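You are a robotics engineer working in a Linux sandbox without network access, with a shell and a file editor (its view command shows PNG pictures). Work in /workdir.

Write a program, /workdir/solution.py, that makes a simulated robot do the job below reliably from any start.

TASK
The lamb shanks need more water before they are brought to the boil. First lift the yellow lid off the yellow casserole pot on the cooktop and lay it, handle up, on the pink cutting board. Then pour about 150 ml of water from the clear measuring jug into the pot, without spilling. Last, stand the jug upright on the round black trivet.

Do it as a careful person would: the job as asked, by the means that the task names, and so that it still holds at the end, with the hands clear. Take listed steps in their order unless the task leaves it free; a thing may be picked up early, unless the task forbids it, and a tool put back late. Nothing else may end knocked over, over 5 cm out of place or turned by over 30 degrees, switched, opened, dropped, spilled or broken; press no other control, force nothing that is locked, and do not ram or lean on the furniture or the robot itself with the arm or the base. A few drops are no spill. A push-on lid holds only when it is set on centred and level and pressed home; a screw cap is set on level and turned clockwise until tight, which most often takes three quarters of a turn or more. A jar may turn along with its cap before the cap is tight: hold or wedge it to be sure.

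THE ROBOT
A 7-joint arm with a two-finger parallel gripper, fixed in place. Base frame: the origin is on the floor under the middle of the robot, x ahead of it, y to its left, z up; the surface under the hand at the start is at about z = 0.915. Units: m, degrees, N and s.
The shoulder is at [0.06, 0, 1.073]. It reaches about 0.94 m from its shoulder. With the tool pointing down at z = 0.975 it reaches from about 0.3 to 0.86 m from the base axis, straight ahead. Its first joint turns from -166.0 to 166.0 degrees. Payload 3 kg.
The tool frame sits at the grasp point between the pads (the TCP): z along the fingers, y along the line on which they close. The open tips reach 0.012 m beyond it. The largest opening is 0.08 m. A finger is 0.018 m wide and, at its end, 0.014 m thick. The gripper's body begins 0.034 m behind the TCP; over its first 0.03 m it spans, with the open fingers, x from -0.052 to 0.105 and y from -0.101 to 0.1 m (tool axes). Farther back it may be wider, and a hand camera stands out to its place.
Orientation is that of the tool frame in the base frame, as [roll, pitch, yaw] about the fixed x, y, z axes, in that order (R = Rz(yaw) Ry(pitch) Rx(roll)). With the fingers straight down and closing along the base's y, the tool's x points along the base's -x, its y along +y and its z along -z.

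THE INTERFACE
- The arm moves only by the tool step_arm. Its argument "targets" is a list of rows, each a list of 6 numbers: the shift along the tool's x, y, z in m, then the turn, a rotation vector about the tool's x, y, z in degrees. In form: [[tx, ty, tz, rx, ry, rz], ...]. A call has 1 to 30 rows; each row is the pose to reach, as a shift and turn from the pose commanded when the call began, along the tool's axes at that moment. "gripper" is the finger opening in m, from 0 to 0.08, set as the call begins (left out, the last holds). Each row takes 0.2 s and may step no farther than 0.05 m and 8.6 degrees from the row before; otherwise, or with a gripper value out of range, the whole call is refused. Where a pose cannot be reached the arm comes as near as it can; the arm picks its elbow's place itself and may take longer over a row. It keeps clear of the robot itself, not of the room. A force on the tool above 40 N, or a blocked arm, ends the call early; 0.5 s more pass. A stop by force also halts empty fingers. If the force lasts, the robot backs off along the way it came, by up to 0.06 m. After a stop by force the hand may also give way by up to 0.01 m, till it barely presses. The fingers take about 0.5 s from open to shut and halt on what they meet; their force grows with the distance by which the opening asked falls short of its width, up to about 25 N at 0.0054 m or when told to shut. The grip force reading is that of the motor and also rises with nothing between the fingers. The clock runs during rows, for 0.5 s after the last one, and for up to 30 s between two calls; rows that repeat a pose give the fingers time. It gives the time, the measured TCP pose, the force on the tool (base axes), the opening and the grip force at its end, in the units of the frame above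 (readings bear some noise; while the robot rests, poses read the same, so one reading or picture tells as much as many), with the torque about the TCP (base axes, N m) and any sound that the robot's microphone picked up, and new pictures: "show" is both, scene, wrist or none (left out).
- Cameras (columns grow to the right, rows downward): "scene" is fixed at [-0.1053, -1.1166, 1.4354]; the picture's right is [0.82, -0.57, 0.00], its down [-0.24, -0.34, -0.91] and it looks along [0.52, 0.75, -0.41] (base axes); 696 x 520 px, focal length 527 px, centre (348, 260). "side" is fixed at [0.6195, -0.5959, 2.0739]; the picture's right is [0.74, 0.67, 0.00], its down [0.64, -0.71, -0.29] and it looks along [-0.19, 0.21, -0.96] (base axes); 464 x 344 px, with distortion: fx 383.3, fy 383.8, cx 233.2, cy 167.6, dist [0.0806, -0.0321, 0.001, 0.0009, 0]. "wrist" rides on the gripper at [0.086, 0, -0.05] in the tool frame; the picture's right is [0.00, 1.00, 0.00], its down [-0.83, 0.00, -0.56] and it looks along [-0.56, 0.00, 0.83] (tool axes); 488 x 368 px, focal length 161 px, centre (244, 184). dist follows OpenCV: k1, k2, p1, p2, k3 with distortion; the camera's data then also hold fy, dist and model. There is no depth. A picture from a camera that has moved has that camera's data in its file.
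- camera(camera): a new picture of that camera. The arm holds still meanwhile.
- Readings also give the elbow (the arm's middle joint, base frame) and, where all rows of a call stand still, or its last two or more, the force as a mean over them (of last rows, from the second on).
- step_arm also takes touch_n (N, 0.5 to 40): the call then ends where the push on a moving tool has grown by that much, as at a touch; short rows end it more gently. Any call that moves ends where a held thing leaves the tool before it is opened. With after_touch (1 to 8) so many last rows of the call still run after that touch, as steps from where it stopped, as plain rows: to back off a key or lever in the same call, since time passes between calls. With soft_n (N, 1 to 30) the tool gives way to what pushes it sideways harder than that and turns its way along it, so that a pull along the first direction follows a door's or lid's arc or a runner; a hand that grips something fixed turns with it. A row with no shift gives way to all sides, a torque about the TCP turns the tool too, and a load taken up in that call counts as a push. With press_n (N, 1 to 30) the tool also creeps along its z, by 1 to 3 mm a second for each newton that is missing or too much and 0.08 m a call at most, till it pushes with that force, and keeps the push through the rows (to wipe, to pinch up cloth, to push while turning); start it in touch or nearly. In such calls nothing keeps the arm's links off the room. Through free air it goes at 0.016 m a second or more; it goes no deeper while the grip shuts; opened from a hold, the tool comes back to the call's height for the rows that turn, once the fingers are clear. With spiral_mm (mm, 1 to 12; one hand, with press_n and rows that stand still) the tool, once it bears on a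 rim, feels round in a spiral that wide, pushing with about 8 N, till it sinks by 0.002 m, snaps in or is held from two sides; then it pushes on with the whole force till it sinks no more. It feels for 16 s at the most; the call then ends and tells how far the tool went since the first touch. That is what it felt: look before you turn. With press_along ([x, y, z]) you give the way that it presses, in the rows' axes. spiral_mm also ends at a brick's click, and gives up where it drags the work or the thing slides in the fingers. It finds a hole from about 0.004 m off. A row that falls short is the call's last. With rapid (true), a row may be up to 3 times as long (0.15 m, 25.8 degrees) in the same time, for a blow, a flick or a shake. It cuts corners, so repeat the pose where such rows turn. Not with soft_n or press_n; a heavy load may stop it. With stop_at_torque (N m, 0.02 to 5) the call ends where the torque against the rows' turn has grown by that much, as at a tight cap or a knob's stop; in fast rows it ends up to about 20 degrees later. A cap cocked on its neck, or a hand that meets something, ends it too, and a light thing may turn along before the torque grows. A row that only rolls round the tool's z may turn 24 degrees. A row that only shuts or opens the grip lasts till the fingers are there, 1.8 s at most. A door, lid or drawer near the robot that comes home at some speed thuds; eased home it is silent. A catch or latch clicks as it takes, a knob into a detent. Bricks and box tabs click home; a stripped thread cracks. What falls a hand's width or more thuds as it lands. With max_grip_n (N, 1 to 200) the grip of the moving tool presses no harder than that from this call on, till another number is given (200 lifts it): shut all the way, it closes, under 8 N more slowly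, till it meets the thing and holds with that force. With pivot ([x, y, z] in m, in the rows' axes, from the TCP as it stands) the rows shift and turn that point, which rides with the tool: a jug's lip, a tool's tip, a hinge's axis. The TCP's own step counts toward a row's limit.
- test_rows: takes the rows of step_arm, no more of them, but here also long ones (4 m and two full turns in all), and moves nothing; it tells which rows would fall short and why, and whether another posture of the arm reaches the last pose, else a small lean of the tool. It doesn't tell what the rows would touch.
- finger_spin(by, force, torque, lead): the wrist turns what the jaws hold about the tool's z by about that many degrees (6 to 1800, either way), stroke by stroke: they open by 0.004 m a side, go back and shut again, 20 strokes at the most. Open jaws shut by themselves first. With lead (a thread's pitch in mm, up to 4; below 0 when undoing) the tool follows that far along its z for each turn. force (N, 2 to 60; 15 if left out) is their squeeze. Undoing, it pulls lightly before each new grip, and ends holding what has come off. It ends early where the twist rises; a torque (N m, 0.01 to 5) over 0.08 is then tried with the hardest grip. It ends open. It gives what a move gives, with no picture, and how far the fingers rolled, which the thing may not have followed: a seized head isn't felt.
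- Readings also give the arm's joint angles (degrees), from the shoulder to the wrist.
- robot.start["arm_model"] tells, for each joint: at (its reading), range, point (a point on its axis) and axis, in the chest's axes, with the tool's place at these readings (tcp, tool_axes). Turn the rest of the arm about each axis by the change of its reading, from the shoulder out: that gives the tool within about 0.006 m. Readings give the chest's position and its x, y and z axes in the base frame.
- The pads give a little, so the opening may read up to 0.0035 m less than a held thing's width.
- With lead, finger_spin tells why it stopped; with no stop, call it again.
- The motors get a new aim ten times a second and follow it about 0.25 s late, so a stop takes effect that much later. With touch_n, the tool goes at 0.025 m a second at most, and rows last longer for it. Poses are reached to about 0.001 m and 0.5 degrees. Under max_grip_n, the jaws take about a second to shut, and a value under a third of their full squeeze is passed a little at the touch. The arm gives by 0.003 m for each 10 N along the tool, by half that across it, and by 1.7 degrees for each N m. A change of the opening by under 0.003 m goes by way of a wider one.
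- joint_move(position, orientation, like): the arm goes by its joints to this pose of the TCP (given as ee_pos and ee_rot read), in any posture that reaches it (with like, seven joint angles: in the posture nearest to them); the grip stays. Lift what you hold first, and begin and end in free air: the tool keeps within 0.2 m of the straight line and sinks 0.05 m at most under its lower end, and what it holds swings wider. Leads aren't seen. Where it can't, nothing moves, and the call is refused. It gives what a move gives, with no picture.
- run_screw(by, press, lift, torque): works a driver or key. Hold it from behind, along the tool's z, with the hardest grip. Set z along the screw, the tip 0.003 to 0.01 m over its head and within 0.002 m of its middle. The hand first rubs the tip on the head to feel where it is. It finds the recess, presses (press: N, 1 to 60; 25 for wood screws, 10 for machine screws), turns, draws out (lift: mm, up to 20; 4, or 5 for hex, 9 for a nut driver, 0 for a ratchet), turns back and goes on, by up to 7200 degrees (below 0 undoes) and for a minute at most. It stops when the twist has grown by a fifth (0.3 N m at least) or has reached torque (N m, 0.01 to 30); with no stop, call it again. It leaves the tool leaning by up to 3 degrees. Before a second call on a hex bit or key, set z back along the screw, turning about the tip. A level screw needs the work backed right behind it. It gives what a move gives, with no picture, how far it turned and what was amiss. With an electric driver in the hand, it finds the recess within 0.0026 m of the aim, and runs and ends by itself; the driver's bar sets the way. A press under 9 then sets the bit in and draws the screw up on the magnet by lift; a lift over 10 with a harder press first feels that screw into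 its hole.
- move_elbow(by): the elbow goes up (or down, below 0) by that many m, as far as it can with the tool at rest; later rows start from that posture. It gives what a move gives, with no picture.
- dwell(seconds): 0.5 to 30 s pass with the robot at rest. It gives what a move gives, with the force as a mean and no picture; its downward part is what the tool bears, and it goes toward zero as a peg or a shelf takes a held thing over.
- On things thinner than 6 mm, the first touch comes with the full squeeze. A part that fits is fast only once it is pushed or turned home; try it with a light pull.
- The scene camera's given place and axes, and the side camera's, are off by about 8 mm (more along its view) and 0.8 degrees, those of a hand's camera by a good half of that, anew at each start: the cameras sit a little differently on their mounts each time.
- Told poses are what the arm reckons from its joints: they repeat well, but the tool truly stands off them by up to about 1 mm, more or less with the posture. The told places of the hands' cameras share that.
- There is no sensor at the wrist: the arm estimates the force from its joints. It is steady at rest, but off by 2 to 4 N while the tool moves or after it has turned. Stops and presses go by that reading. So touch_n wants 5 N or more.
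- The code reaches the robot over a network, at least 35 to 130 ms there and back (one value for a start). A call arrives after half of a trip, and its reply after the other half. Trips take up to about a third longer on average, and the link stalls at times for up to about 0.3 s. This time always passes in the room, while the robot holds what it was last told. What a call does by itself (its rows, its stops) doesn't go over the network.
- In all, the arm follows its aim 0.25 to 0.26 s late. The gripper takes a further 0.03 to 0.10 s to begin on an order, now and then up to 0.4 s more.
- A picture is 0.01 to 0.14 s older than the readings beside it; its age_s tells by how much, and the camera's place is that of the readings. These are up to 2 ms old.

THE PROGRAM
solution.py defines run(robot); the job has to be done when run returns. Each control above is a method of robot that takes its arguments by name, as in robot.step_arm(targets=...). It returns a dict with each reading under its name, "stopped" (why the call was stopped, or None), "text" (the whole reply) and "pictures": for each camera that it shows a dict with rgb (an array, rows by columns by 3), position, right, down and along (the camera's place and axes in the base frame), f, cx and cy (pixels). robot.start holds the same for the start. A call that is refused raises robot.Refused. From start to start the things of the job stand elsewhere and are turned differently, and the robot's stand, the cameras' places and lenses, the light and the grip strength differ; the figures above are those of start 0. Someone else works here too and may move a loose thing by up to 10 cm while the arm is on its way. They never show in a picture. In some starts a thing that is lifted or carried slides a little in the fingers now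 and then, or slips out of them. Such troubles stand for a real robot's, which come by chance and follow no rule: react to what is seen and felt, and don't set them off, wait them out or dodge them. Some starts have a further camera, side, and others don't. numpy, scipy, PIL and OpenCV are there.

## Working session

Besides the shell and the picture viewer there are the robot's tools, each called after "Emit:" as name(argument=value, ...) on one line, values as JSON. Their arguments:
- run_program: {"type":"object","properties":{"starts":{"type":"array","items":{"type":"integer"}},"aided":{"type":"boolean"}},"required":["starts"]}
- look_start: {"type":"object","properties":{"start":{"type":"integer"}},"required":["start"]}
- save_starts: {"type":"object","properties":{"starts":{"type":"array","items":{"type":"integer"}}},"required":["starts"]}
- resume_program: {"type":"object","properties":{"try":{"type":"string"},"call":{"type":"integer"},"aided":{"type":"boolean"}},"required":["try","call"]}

Start 0 reads:
clock: 0.0
ee_pos: [0.4552, -0.1686, 1.3051]
ee_rot: [180.0, 0.0, 180.0]
wrist_force: [0.0, 0.0, 0.0]
moment: [0.0, 0.0, 0.0]
width: 0.08
finger_force: 0.0
joint angles: [-19.5, -20.6, -2.7, 105.8, -1.0, 94.8, -22.2]
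elbow: [0.026, 0.0078, 1.398]
chest position: [-0.0, 0.0001, 1.0731]
chest axes: [[1.0, 0.0, 0.0], [0.0, 1.0, 0.0], [0.0, 0.0, 1.0]]
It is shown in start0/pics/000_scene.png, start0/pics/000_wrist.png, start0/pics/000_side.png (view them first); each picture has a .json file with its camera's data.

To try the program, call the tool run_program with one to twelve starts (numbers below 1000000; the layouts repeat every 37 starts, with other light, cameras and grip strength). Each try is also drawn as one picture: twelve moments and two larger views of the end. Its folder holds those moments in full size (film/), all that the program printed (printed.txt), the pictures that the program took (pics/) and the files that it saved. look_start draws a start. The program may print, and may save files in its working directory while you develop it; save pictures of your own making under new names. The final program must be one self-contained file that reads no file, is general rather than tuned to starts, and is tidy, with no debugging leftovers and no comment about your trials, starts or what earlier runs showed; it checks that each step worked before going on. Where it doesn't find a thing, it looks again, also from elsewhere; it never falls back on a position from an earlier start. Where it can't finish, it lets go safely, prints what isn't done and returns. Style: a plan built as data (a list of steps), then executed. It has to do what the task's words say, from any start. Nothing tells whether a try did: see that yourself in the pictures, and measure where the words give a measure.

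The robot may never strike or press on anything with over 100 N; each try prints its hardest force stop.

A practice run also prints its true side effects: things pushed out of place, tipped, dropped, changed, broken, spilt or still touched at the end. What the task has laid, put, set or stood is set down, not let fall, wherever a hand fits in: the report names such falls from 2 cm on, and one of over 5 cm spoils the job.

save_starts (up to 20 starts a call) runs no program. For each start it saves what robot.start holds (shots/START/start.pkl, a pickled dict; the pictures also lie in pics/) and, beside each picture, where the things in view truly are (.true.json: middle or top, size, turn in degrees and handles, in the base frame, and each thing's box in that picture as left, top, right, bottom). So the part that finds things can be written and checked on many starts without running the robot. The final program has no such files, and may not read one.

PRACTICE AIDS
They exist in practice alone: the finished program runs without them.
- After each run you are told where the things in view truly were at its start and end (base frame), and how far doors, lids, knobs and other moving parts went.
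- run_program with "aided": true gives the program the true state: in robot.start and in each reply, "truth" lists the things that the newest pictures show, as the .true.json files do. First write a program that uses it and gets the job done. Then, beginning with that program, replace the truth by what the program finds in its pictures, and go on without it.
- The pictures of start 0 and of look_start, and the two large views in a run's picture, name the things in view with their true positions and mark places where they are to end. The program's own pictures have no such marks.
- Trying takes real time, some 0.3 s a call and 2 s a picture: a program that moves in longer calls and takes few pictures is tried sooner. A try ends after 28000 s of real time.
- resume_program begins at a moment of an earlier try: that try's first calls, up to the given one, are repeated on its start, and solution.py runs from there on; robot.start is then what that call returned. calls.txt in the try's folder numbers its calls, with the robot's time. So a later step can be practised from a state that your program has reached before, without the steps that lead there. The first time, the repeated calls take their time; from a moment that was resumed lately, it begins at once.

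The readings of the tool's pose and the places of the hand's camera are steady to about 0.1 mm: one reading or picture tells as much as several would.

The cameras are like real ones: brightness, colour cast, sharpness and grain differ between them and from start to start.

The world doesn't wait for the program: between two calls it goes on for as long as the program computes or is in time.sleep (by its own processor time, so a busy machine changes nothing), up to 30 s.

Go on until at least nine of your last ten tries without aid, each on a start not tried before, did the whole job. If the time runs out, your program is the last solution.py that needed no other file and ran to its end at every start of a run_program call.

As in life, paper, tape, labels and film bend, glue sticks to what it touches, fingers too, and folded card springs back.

```bash
cd /workdir && ls -laR . | head -50 && cat start0/pics/*.json && nproc && free -g && python3 -c "import cv2, scipy, numpy; print(cv2.__version__, scipy.__version__, numpy.__version__)"
```

```text
.:
total 16
drwxr-xr-x  4 agent agent 4096 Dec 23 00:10 .
drwxr-xr-x 22 root  root  4096 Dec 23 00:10 ..
drwxr-xr-x  2 agent agent 4096 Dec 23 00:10 pics
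drwxr-xr-x  3 agent agent 4096 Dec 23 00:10 start0

./pics:
total 8
drwxr-xr-x 2 agent agent 4096 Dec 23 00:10 .
drwxr-xr-x 4 agent agent 4096 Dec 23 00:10 ..

./start0:
total 12
drwxr-xr-x 3 agent agent 4096 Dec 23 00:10 .
drwxr-xr-x 4 agent agent 4096 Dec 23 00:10 ..
drwxr-xr-x 2 agent agent 4096 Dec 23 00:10 pics

./start0/pics:
total 1184
drwxr-xr-x 2 agent agent   4096 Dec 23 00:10 .
drwxr-xr-x 3 agent agent   4096 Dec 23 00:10 ..
-rw-r--r-- 1 agent agent    199 Jan  1  1970 000_scene.json
-rw-r--r-- 1 agent agent 625510 Jan  1  1970 000_scene.png
-rw-r--r-- 1 agent agent    274 Jan  1  1970 000_side.json
-rw-r--r-- 1 agent agent 275933 Jan  1  1970 000_side.png
-rw-r--r-- 1 agent agent    196 Jan  1  1970 000_wrist.json
-rw-r--r-- 1 agent agent 285520 Jan  1  1970 000_wrist.png
{"position": [-0.1053, -1.1166, 1.4354], "right": [0.8194, -0.5733, 0.0], "down": [-0.2371, -0.3389, -0.9104], "along": [0.5219, 0.746, -0.4136], "f": 527.4, "cx": 348.0, "cy": 260.0, "age_s": 0.047}{"position": [0.6195, -0.5959, 2.0739], "right": [0.7407, 0.6718, 0.0], "down": [0.6432, -0.7091, -0.2888], "along": [-0.194, 0.2139, -0.9574], "f": 383.3, "cx": 233.2, "cy": 167.6, "fy": 383.8, "dist": [0.0806, -0.0321, 0.001, 0.0009, 0], "model": "radial", "age_s": 0.049}{"position": [0.3694, -0.1686, 1.3548], "right": [0.0009, 1.0, 0.0007], "down": [0.8263, -0.0012, 0.5633], "along": [0.5633, 0.0001, -0.8263], "f": 161.3, "cx": 244.0, "cy": 184.0, "age_s": 0.041}2
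               total        used        free      shared  buff/cache   available
Mem:               3           0           3           0           0           3
Swap:              0           0           0
4.12.0 1.16.1 2.3.5
```

View /workdir/start0/pics/000_scene.png

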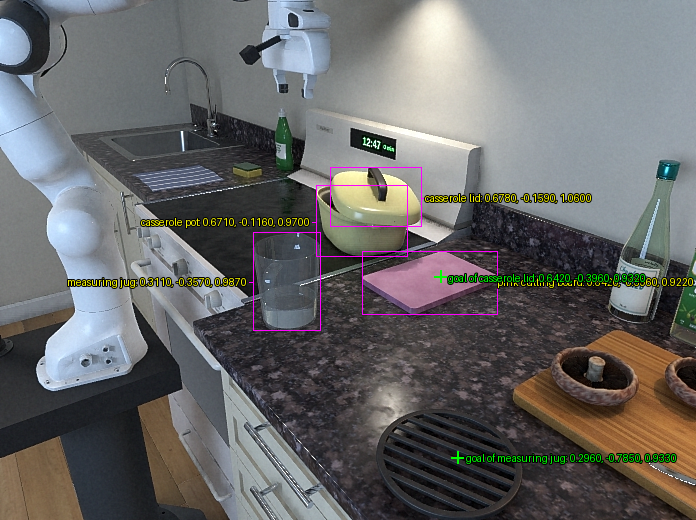

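View /workdir/start0/pics/000_wrist.png

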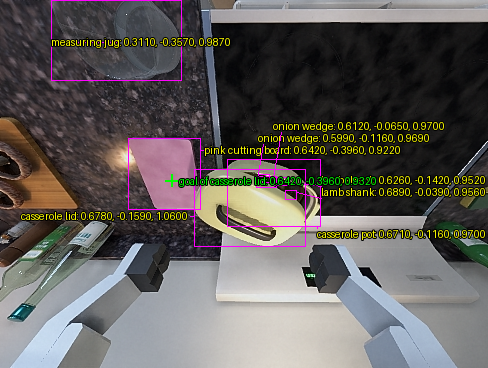

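View /workdir/start0/pics/000_side.png

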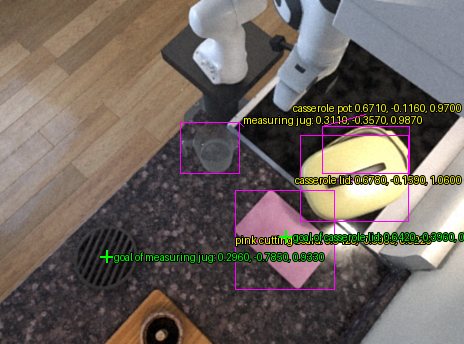

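Emit:
save_starts(starts=[0,1,2,3,4,5,6,7,8,9,10,11,12,13,14,15,16,17,18,19])

```text
shots/0: start.pkl, pics/000_scene.true.json, pics/000_wrist.true.json, pics/000_side.true.json
shots/1: start.pkl, pics/000_scene.true.json, pics/000_wrist.true.json, pics/000_side.true.json
shots/2: start.pkl, pics/000_scene.true.json, pics/000_wrist.true.json, pics/000_side.true.json
shots/3: start.pkl, pics/000_scene.true.json, pics/000_wrist.true.json, pics/000_side.true.json
shots/4: start.pkl, pics/000_scene.true.json, pics/000_wrist.true.json, pics/000_side.true.json
shots/5: start.pkl, pics/000_scene.true.json, pics/000_wrist.true.json, pics/000_side.true.json
shots/6: start.pkl, pics/000_scene.true.json, pics/000_wrist.true.json, pics/000_side.true.json
shots/7: start.pkl, pics/000_scene.true.json, pics/000_wrist.true.json, pics/000_side.true.json
shots/8: start.pkl, pics/000_scene.true.json, pics/000_wrist.true.json, pics/000_side.true.json
shots/9: start.pkl, pics/000_scene.true.json, pics/000_wrist.true.json, pics/000_side.true.json
shots/10: start.pkl, pics/000_scene.true.json, pics/000_wrist.true.json, pics/000_side.true.json
shots/11: start.pkl, pics/000_scene.true.json, pics/000_wrist.true.json, pics/000_side.true.json
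shots/12: start.pkl, pics/000_scene.true.json, pics/000_wrist.true.json, pics/000_side.true.json
shots/13: start.pkl, pics/000_scene.true.json, pics/000_wrist.true.json, pics/000_side.true.json
shots/14: start.pkl, pics/000_scene.true.json, pics/000_wrist.true.json, pics/000_side.true.json
shots/15: start.pkl, pics/000_scene.true.json, pics/000_wrist.true.json, pics/000_side.true.json
shots/16: start.pkl, pics/000_scene.true.json, pics/000_wrist.true.json, pics/000_side.true.json
shots/17: start.pkl, pics/000_scene.true.json, pics/000_wrist.true.json, pics/000_side.true.json
shots/18: start.pkl, pics/000_scene.true.json, pics/000_wrist.true.json, pics/000_side.true.json
shots/19: start.pkl, pics/000_scene.true.json, pics/000_wrist.true.json, pics/000_side.true.json
```

```bash
cd /workdir && ls -R shots/0 shots/1 && for f in shots/0/pics/*.true.json; do echo $f; cat $f; echo; done; python3 -c "
import pickle
d=pickle.load(open('shots/0/start.pkl','rb'))
for k,v in d.items():
    if k=='pictures':
        for c,p in v.items(): print(c,{a:(b.shape if a=='rgb' else b) for a,b in p.items()})
    else: print(k,repr(v))
"
```

```text
shots/0:
pics
start.pkl

shots/0/pics:
000_scene.json
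000_scene.png
000_scene.true.json
000_side.json
000_side.png
000_side.true.json
000_wrist.json
000_wrist.png
000_wrist.true.json

shots/1:
pics
start.pkl

shots/1/pics:
000_scene.json
000_scene.png
000_scene.true.json
000_side.json
000_side.png
000_side.true.json
000_wrist.json
000_wrist.png
000_wrist.true.json
shots/0/pics/000_scene.true.json
{"time_s": 0.0, "things": [{"name": "casserole lid", "centre": [0.678, -0.159, 1.06], "size": [0.284, 0.208, 0.074], "yaw": -119.0, "tilt": 8, "foot_top_z": [1.001, 1.119], "handles": [[0.68, -0.163, 1.091]], "box": [330, 167, 421, 226]}, {"name": "pink cutting board", "centre": [0.642, -0.396, 0.922], "size": [0.25, 0.17, 0.014], "yaw": 0.0, "tilt": 0, "foot_top_z": [0.915, 0.929], "box": [362, 251, 497, 314]}, {"name": "measuring jug", "centre": [0.311, -0.357, 0.987], "size": [0.173, 0.12, 0.145], "yaw": -138.0, "tilt": 0, "foot_top_z": [0.915, 1.06], "handles": [[0.251, -0.41, 0.995]], "box": [253, 232, 320, 330]}, {"name": "casserole pot", "centre": [0.671, -0.116, 0.97], "size": [0.313, 0.202, 0.11], "yaw": -105.0, "tilt": 0, "foot_top_z": [0.915, 1.025], "handles": [[0.709, 0.026, 1.012], [0.633, -0.258, 1.012]], "box": [316, 185, 407, 256]}, {"name": "trivet", "top": [0.296, -0.785, 0.933], "size": [0.122, 0.122], "yaw": 113.0}, {"name": "onion wedge", "centre": [0.599, -0.116, 0.969], "size": [0.047, 0.03, 0.02], "yaw": 44.0, "tilt": 129, "foot_top_z": [0.944, 0.995]}, {"name": "onion wedge", "centre": [0.612, -0.065, 0.97], "size": [0.05, 0.03, 0.02], "yaw": 72.0, "tilt": 154, "foot_top_z": [0.953, 0.987]}, {"name": "lamb shank", "centre": [0.626, -0.142, 0.952], "size": [0.136, 0.063, 0.064], "yaw": -101.0, "tilt": 0, "foot_top_z": [0.92, 0.984]}, {"name": "lamb shank", "centre": [0.689, -0.039, 0.956], "size": [0.132, 0.069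, 0.072], "yaw": 162.0, "tilt": 0, "foot_top_z": [0.92, 0.992]}]}
shots/0/pics/000_side.true.json
{"time_s": 0.0, "things": [{"name": "casserole lid", "centre": [0.678, -0.159, 1.06], "size": [0.284, 0.208, 0.074], "yaw": -119.0, "tilt": 8, "foot_top_z": [1.001, 1.119], "handles": [[0.68, -0.163, 1.091]], "box": [300, 135, 408, 221]}, {"name": "pink cutting board", "centre": [0.642, -0.396, 0.922], "size": [0.25, 0.17, 0.014], "yaw": 0.0, "tilt": 0, "foot_top_z": [0.915, 0.929], "box": [235, 190, 334, 289]}, {"name": "measuring jug", "centre": [0.311, -0.357, 0.987], "size": [0.173, 0.12, 0.145], "yaw": -138.0, "tilt": 0, "foot_top_z": [0.915, 1.06], "handles": [[0.251, -0.41, 0.995]], "box": [180, 122, 239, 173]}, {"name": "casserole pot", "centre": [0.671, -0.116, 0.97], "size": [0.313, 0.202, 0.11], "yaw": -105.0, "tilt": 0, "foot_top_z": [0.915, 1.025], "handles": [[0.709, 0.026, 1.012], [0.633, -0.258, 1.012]], "box": [322, 126, 409, 173]}, {"name": "trivet", "top": [0.296, -0.785, 0.933], "size": [0.122, 0.122], "yaw": 113.0}, {"name": "onion wedge", "centre": [0.599, -0.116, 0.969], "size": [0.047, 0.03, 0.02], "yaw": 44.0, "tilt": 129, "foot_top_z": [0.944, 0.995]}, {"name": "onion wedge", "centre": [0.612, -0.065, 0.97], "size": [0.05, 0.03, 0.02], "yaw": 72.0, "tilt": 154, "foot_top_z": [0.953, 0.987]}, {"name": "lamb shank", "centre": [0.626, -0.142, 0.952], "size": [0.136, 0.063, 0.064], "yaw": -101.0, "tilt": 0, "foot_top_z": [0.92, 0.984]}, {"name": "lamb shank", "centre": [0.689, -0.039, 0.956], "size": [0.132, 0.069, 0.072], "yaw": 162.0, "tilt": 0, "foot_top_z": [0.92, 0.992]}]}
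shots/0/pics/000_wrist.true.json
{"time_s": 0.0, "things": [{"name": "casserole lid", "centre": [0.678, -0.159, 1.06], "size": [0.284, 0.208, 0.074], "yaw": -119.0, "tilt": 8, "foot_top_z": [1.001, 1.119], "handles": [[0.68, -0.163, 1.091]], "box": [194, 169, 305, 246]}, {"name": "pink cutting board", "centre": [0.642, -0.396, 0.922], "size": [0.25, 0.17, 0.014], "yaw": 0.0, "tilt": 0, "foot_top_z": [0.915, 0.929], "box": [128, 138, 200, 209]}, {"name": "measuring jug", "centre": [0.311, -0.357, 0.987], "size": [0.173, 0.12, 0.145], "yaw": -138.0, "tilt": 0, "foot_top_z": [0.915, 1.06], "handles": [[0.251, -0.41, 0.995]], "box": [51, 0, 181, 80]}, {"name": "casserole pot", "centre": [0.671, -0.116, 0.97], "size": [0.313, 0.202, 0.11], "yaw": -105.0, "tilt": 0, "foot_top_z": [0.915, 1.025], "handles": [[0.709, 0.026, 1.012], [0.633, -0.258, 1.012]], "box": [227, 159, 320, 226]}, {"name": "trivet", "top": [0.296, -0.785, 0.933], "size": [0.122, 0.122], "yaw": 113.0}, {"name": "onion wedge", "centre": [0.599, -0.116, 0.969], "size": [0.047, 0.03, 0.02], "yaw": 44.0, "tilt": 129, "foot_top_z": [0.944, 0.995], "box": [258, 174, 269, 182]}, {"name": "onion wedge", "centre": [0.612, -0.065, 0.97], "size": [0.05, 0.03, 0.02], "yaw": 72.0, "tilt": 154, "foot_top_z": [0.953, 0.987], "box": [273, 177, 289, 185]}, {"name": "lamb shank", "centre": [0.626, -0.142, 0.952], "size": [0.136, 0.063, 0.064], "yaw": -101.0, "tilt": 0, "foot_top_z": [0.92, 0.984], "box": [256, 176, 276, 187]}, {"name": "lamb shank", "centre": [0.689, -0.039, 0.956], "size": [0.132, 0.069, 0.072], "yaw": 162.0, "tilt": 0, "foot_top_z": [0.92, 0.992], "box": [285, 190, 296, 199]}]}
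stopped None
text 'clock: 0.0\nee_pos: [0.4552, -0.1686, 1.3051]\nee_rot: [180.0, 0.0, 180.0]\nwrist_force: [0.0, 0.0, 0.0]\nmoment: [0.0, 0.0, 0.0]\nwidth: 0.08\nfinger_force: 0.0\njoint angles: [-19.5, -20.6, -2.7, 105.8, -1.0, 94.8, -22.2]\nelbow: [0.026, 0.0078, 1.398]\nchest position: [-0.0, 0.0001, 1.0731]\nchest axes: [[1.0, 0.0, 0.0], [0.0, 1.0, 0.0], [0.0, 0.0, 1.0]]'
clock 0.0
ee_pos [0.4552, -0.1686, 1.3051]
ee_rot [180.0, 0.0, 180.0]
wrist_force [0.0, 0.0, 0.0]
moment [0.0, 0.0, 0.0]
width 0.08
finger_force 0.0
joint angles [-19.5, -20.6, -2.7, 105.8, -1.0, 94.8, -22.2]
elbow [0.026, 0.0078, 1.398]
chest position [-0.0, 0.0001, 1.0731]
chest axes [[1.0, 0.0, 0.0], [0.0, 1.0, 0.0], [0.0, 0.0, 1.0]]
scene {'position': array([-0.1053, -1.1166,  1.4354]), 'right': array([ 0.8194, -0.5733,  0.    ]), 'down': array([-0.2371, -0.3389, -0.9104]), 'along': array([ 0.5219,  0.746 , -0.4136]), 'f': 527.4, 'cx': 348.0, 'cy': 260.0, 'age_s': 0.047, 'rgb': (520, 696, 3)}
wrist {'position': array([ 0.3694, -0.1686,  1.3548]), 'right': array([9.e-04, 1.e+00, 7.e-04]), 'down': array([ 0.8263, -0.0012,  0.5633]), 'along': array([ 5.633e-01,  1.000e-04, -8.263e-01]), 'f': 161.3, 'cx': 244.0, 'cy': 184.0, 'age_s': 0.041, 'rgb': (368, 488, 3)}
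side {'position': array([ 0.6195, -0.5959,  2.0739]), 'right': array([0.7407, 0.6718, 0.    ]), 'down': array([ 0.6432, -0.7091, -0.2888]), 'along': array([-0.194 ,  0.2139, -0.9574]), 'f': 383.3, 'cx': 233.2, 'cy': 167.6, 'fy': 383.8, 'dist': array([ 0.0806, -0.0321,  0.001 ,  0.0009,  0.    ]), 'model': 'radial', 'age_s': 0.049, 'rgb': (344, 464, 3)}
arm_model {'at': [-19.54, -20.64, -2.73, 105.8, -0.96, 94.84, -22.22], 'range': [[-164.0, 164.0], [-99.0, 99.0], [-164.0, 164.0], [6.0, 174.0], [-164.0, 164.0], [-33.0, 179.0], [-209.0, 119.0]], 'point': [[0.06, 0.0, 0.0], [0.06, 0.0, 0.0], [-0.045, 0.0373, 0.2957], [0.0264, 0.0078, 0.3248], [0.3738, -0.1354, 0.4392], [0.3738, -0.1354, 0.4392], [0.4552, -0.1686, 0.3322]], 'axis': [[0.0, 0.0, 1.0], [0.3345, 0.9424, 0.0], [-0.3322, 0.1179, 0.9358], [0.3762, 0.9264, 0.0168], [0.9227, -0.3762, 0.0841], [0.3775, 0.926, 0.0002], [-0.0003, 0.0003, -1.0]], 'slides': [False, False, False, False, False, False, False], 'tcp': [0.4552, -0.1685, 0.2322], 'tool_axes': [[-1.0, -0.0008, 0.0003], [-0.0008, 1.0, 0.0003], [-0.0003, 0.0003, -1.0]]}
```

Emit:
save_starts(starts=[20,21,22,23,24,25,26,27,28,29,30,31,32,33,34,35,36,37,38,39])

```text
shots/20: start.pkl, pics/000_scene.true.json, pics/000_wrist.true.json, pics/000_side.true.json
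shots/21: start.pkl, pics/000_scene.true.json, pics/000_wrist.true.json, pics/000_side.true.json
shots/22: start.pkl, pics/000_scene.true.json, pics/000_wrist.true.json, pics/000_side.true.json
shots/23: start.pkl, pics/000_scene.true.json, pics/000_wrist.true.json, pics/000_side.true.json
shots/24: start.pkl, pics/000_scene.true.json, pics/000_wrist.true.json, pics/000_side.true.json
shots/25: start.pkl, pics/000_scene.true.json, pics/000_wrist.true.json, pics/000_side.true.json
shots/26: start.pkl, pics/000_scene.true.json, pics/000_wrist.true.json, pics/000_side.true.json
shots/27: start.pkl, pics/000_scene.true.json, pics/000_wrist.true.json, pics/000_side.true.json
shots/28: start.pkl, pics/000_scene.true.json, pics/000_wrist.true.json, pics/000_side.true.json
shots/29: start.pkl, pics/000_scene.true.json, pics/000_wrist.true.json, pics/000_side.true.json
shots/30: start.pkl, pics/000_scene.true.json, pics/000_wrist.true.json, pics/000_side.true.json
shots/31: start.pkl, pics/000_scene.true.json, pics/000_wrist.true.json, pics/000_side.true.json
shots/32: start.pkl, pics/000_scene.true.json, pics/000_wrist.true.json, pics/000_side.true.json
shots/33: start.pkl, pics/000_scene.true.json, pics/000_wrist.true.json, pics/000_side.true.json
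shots/34: start.pkl, pics/000_scene.true.json, pics/000_wrist.true.json, pics/000_side.true.json
shots/35: start.pkl, pics/000_scene.true.json, pics/000_wrist.true.json, pics/000_side.true.json
shots/36: start.pkl, pics/000_scene.true.json, pics/000_wrist.true.json, pics/000_side.true.json
shots/37: start.pkl, pics/000_scene.true.json, pics/000_wrist.true.json, pics/000_side.true.json
shots/38: start.pkl, pics/000_scene.true.json, pics/000_wrist.true.json, pics/000_side.true.json
shots/39: start.pkl, pics/000_scene.true.json, pics/000_wrist.true.json, pics/000_side.true.json
```

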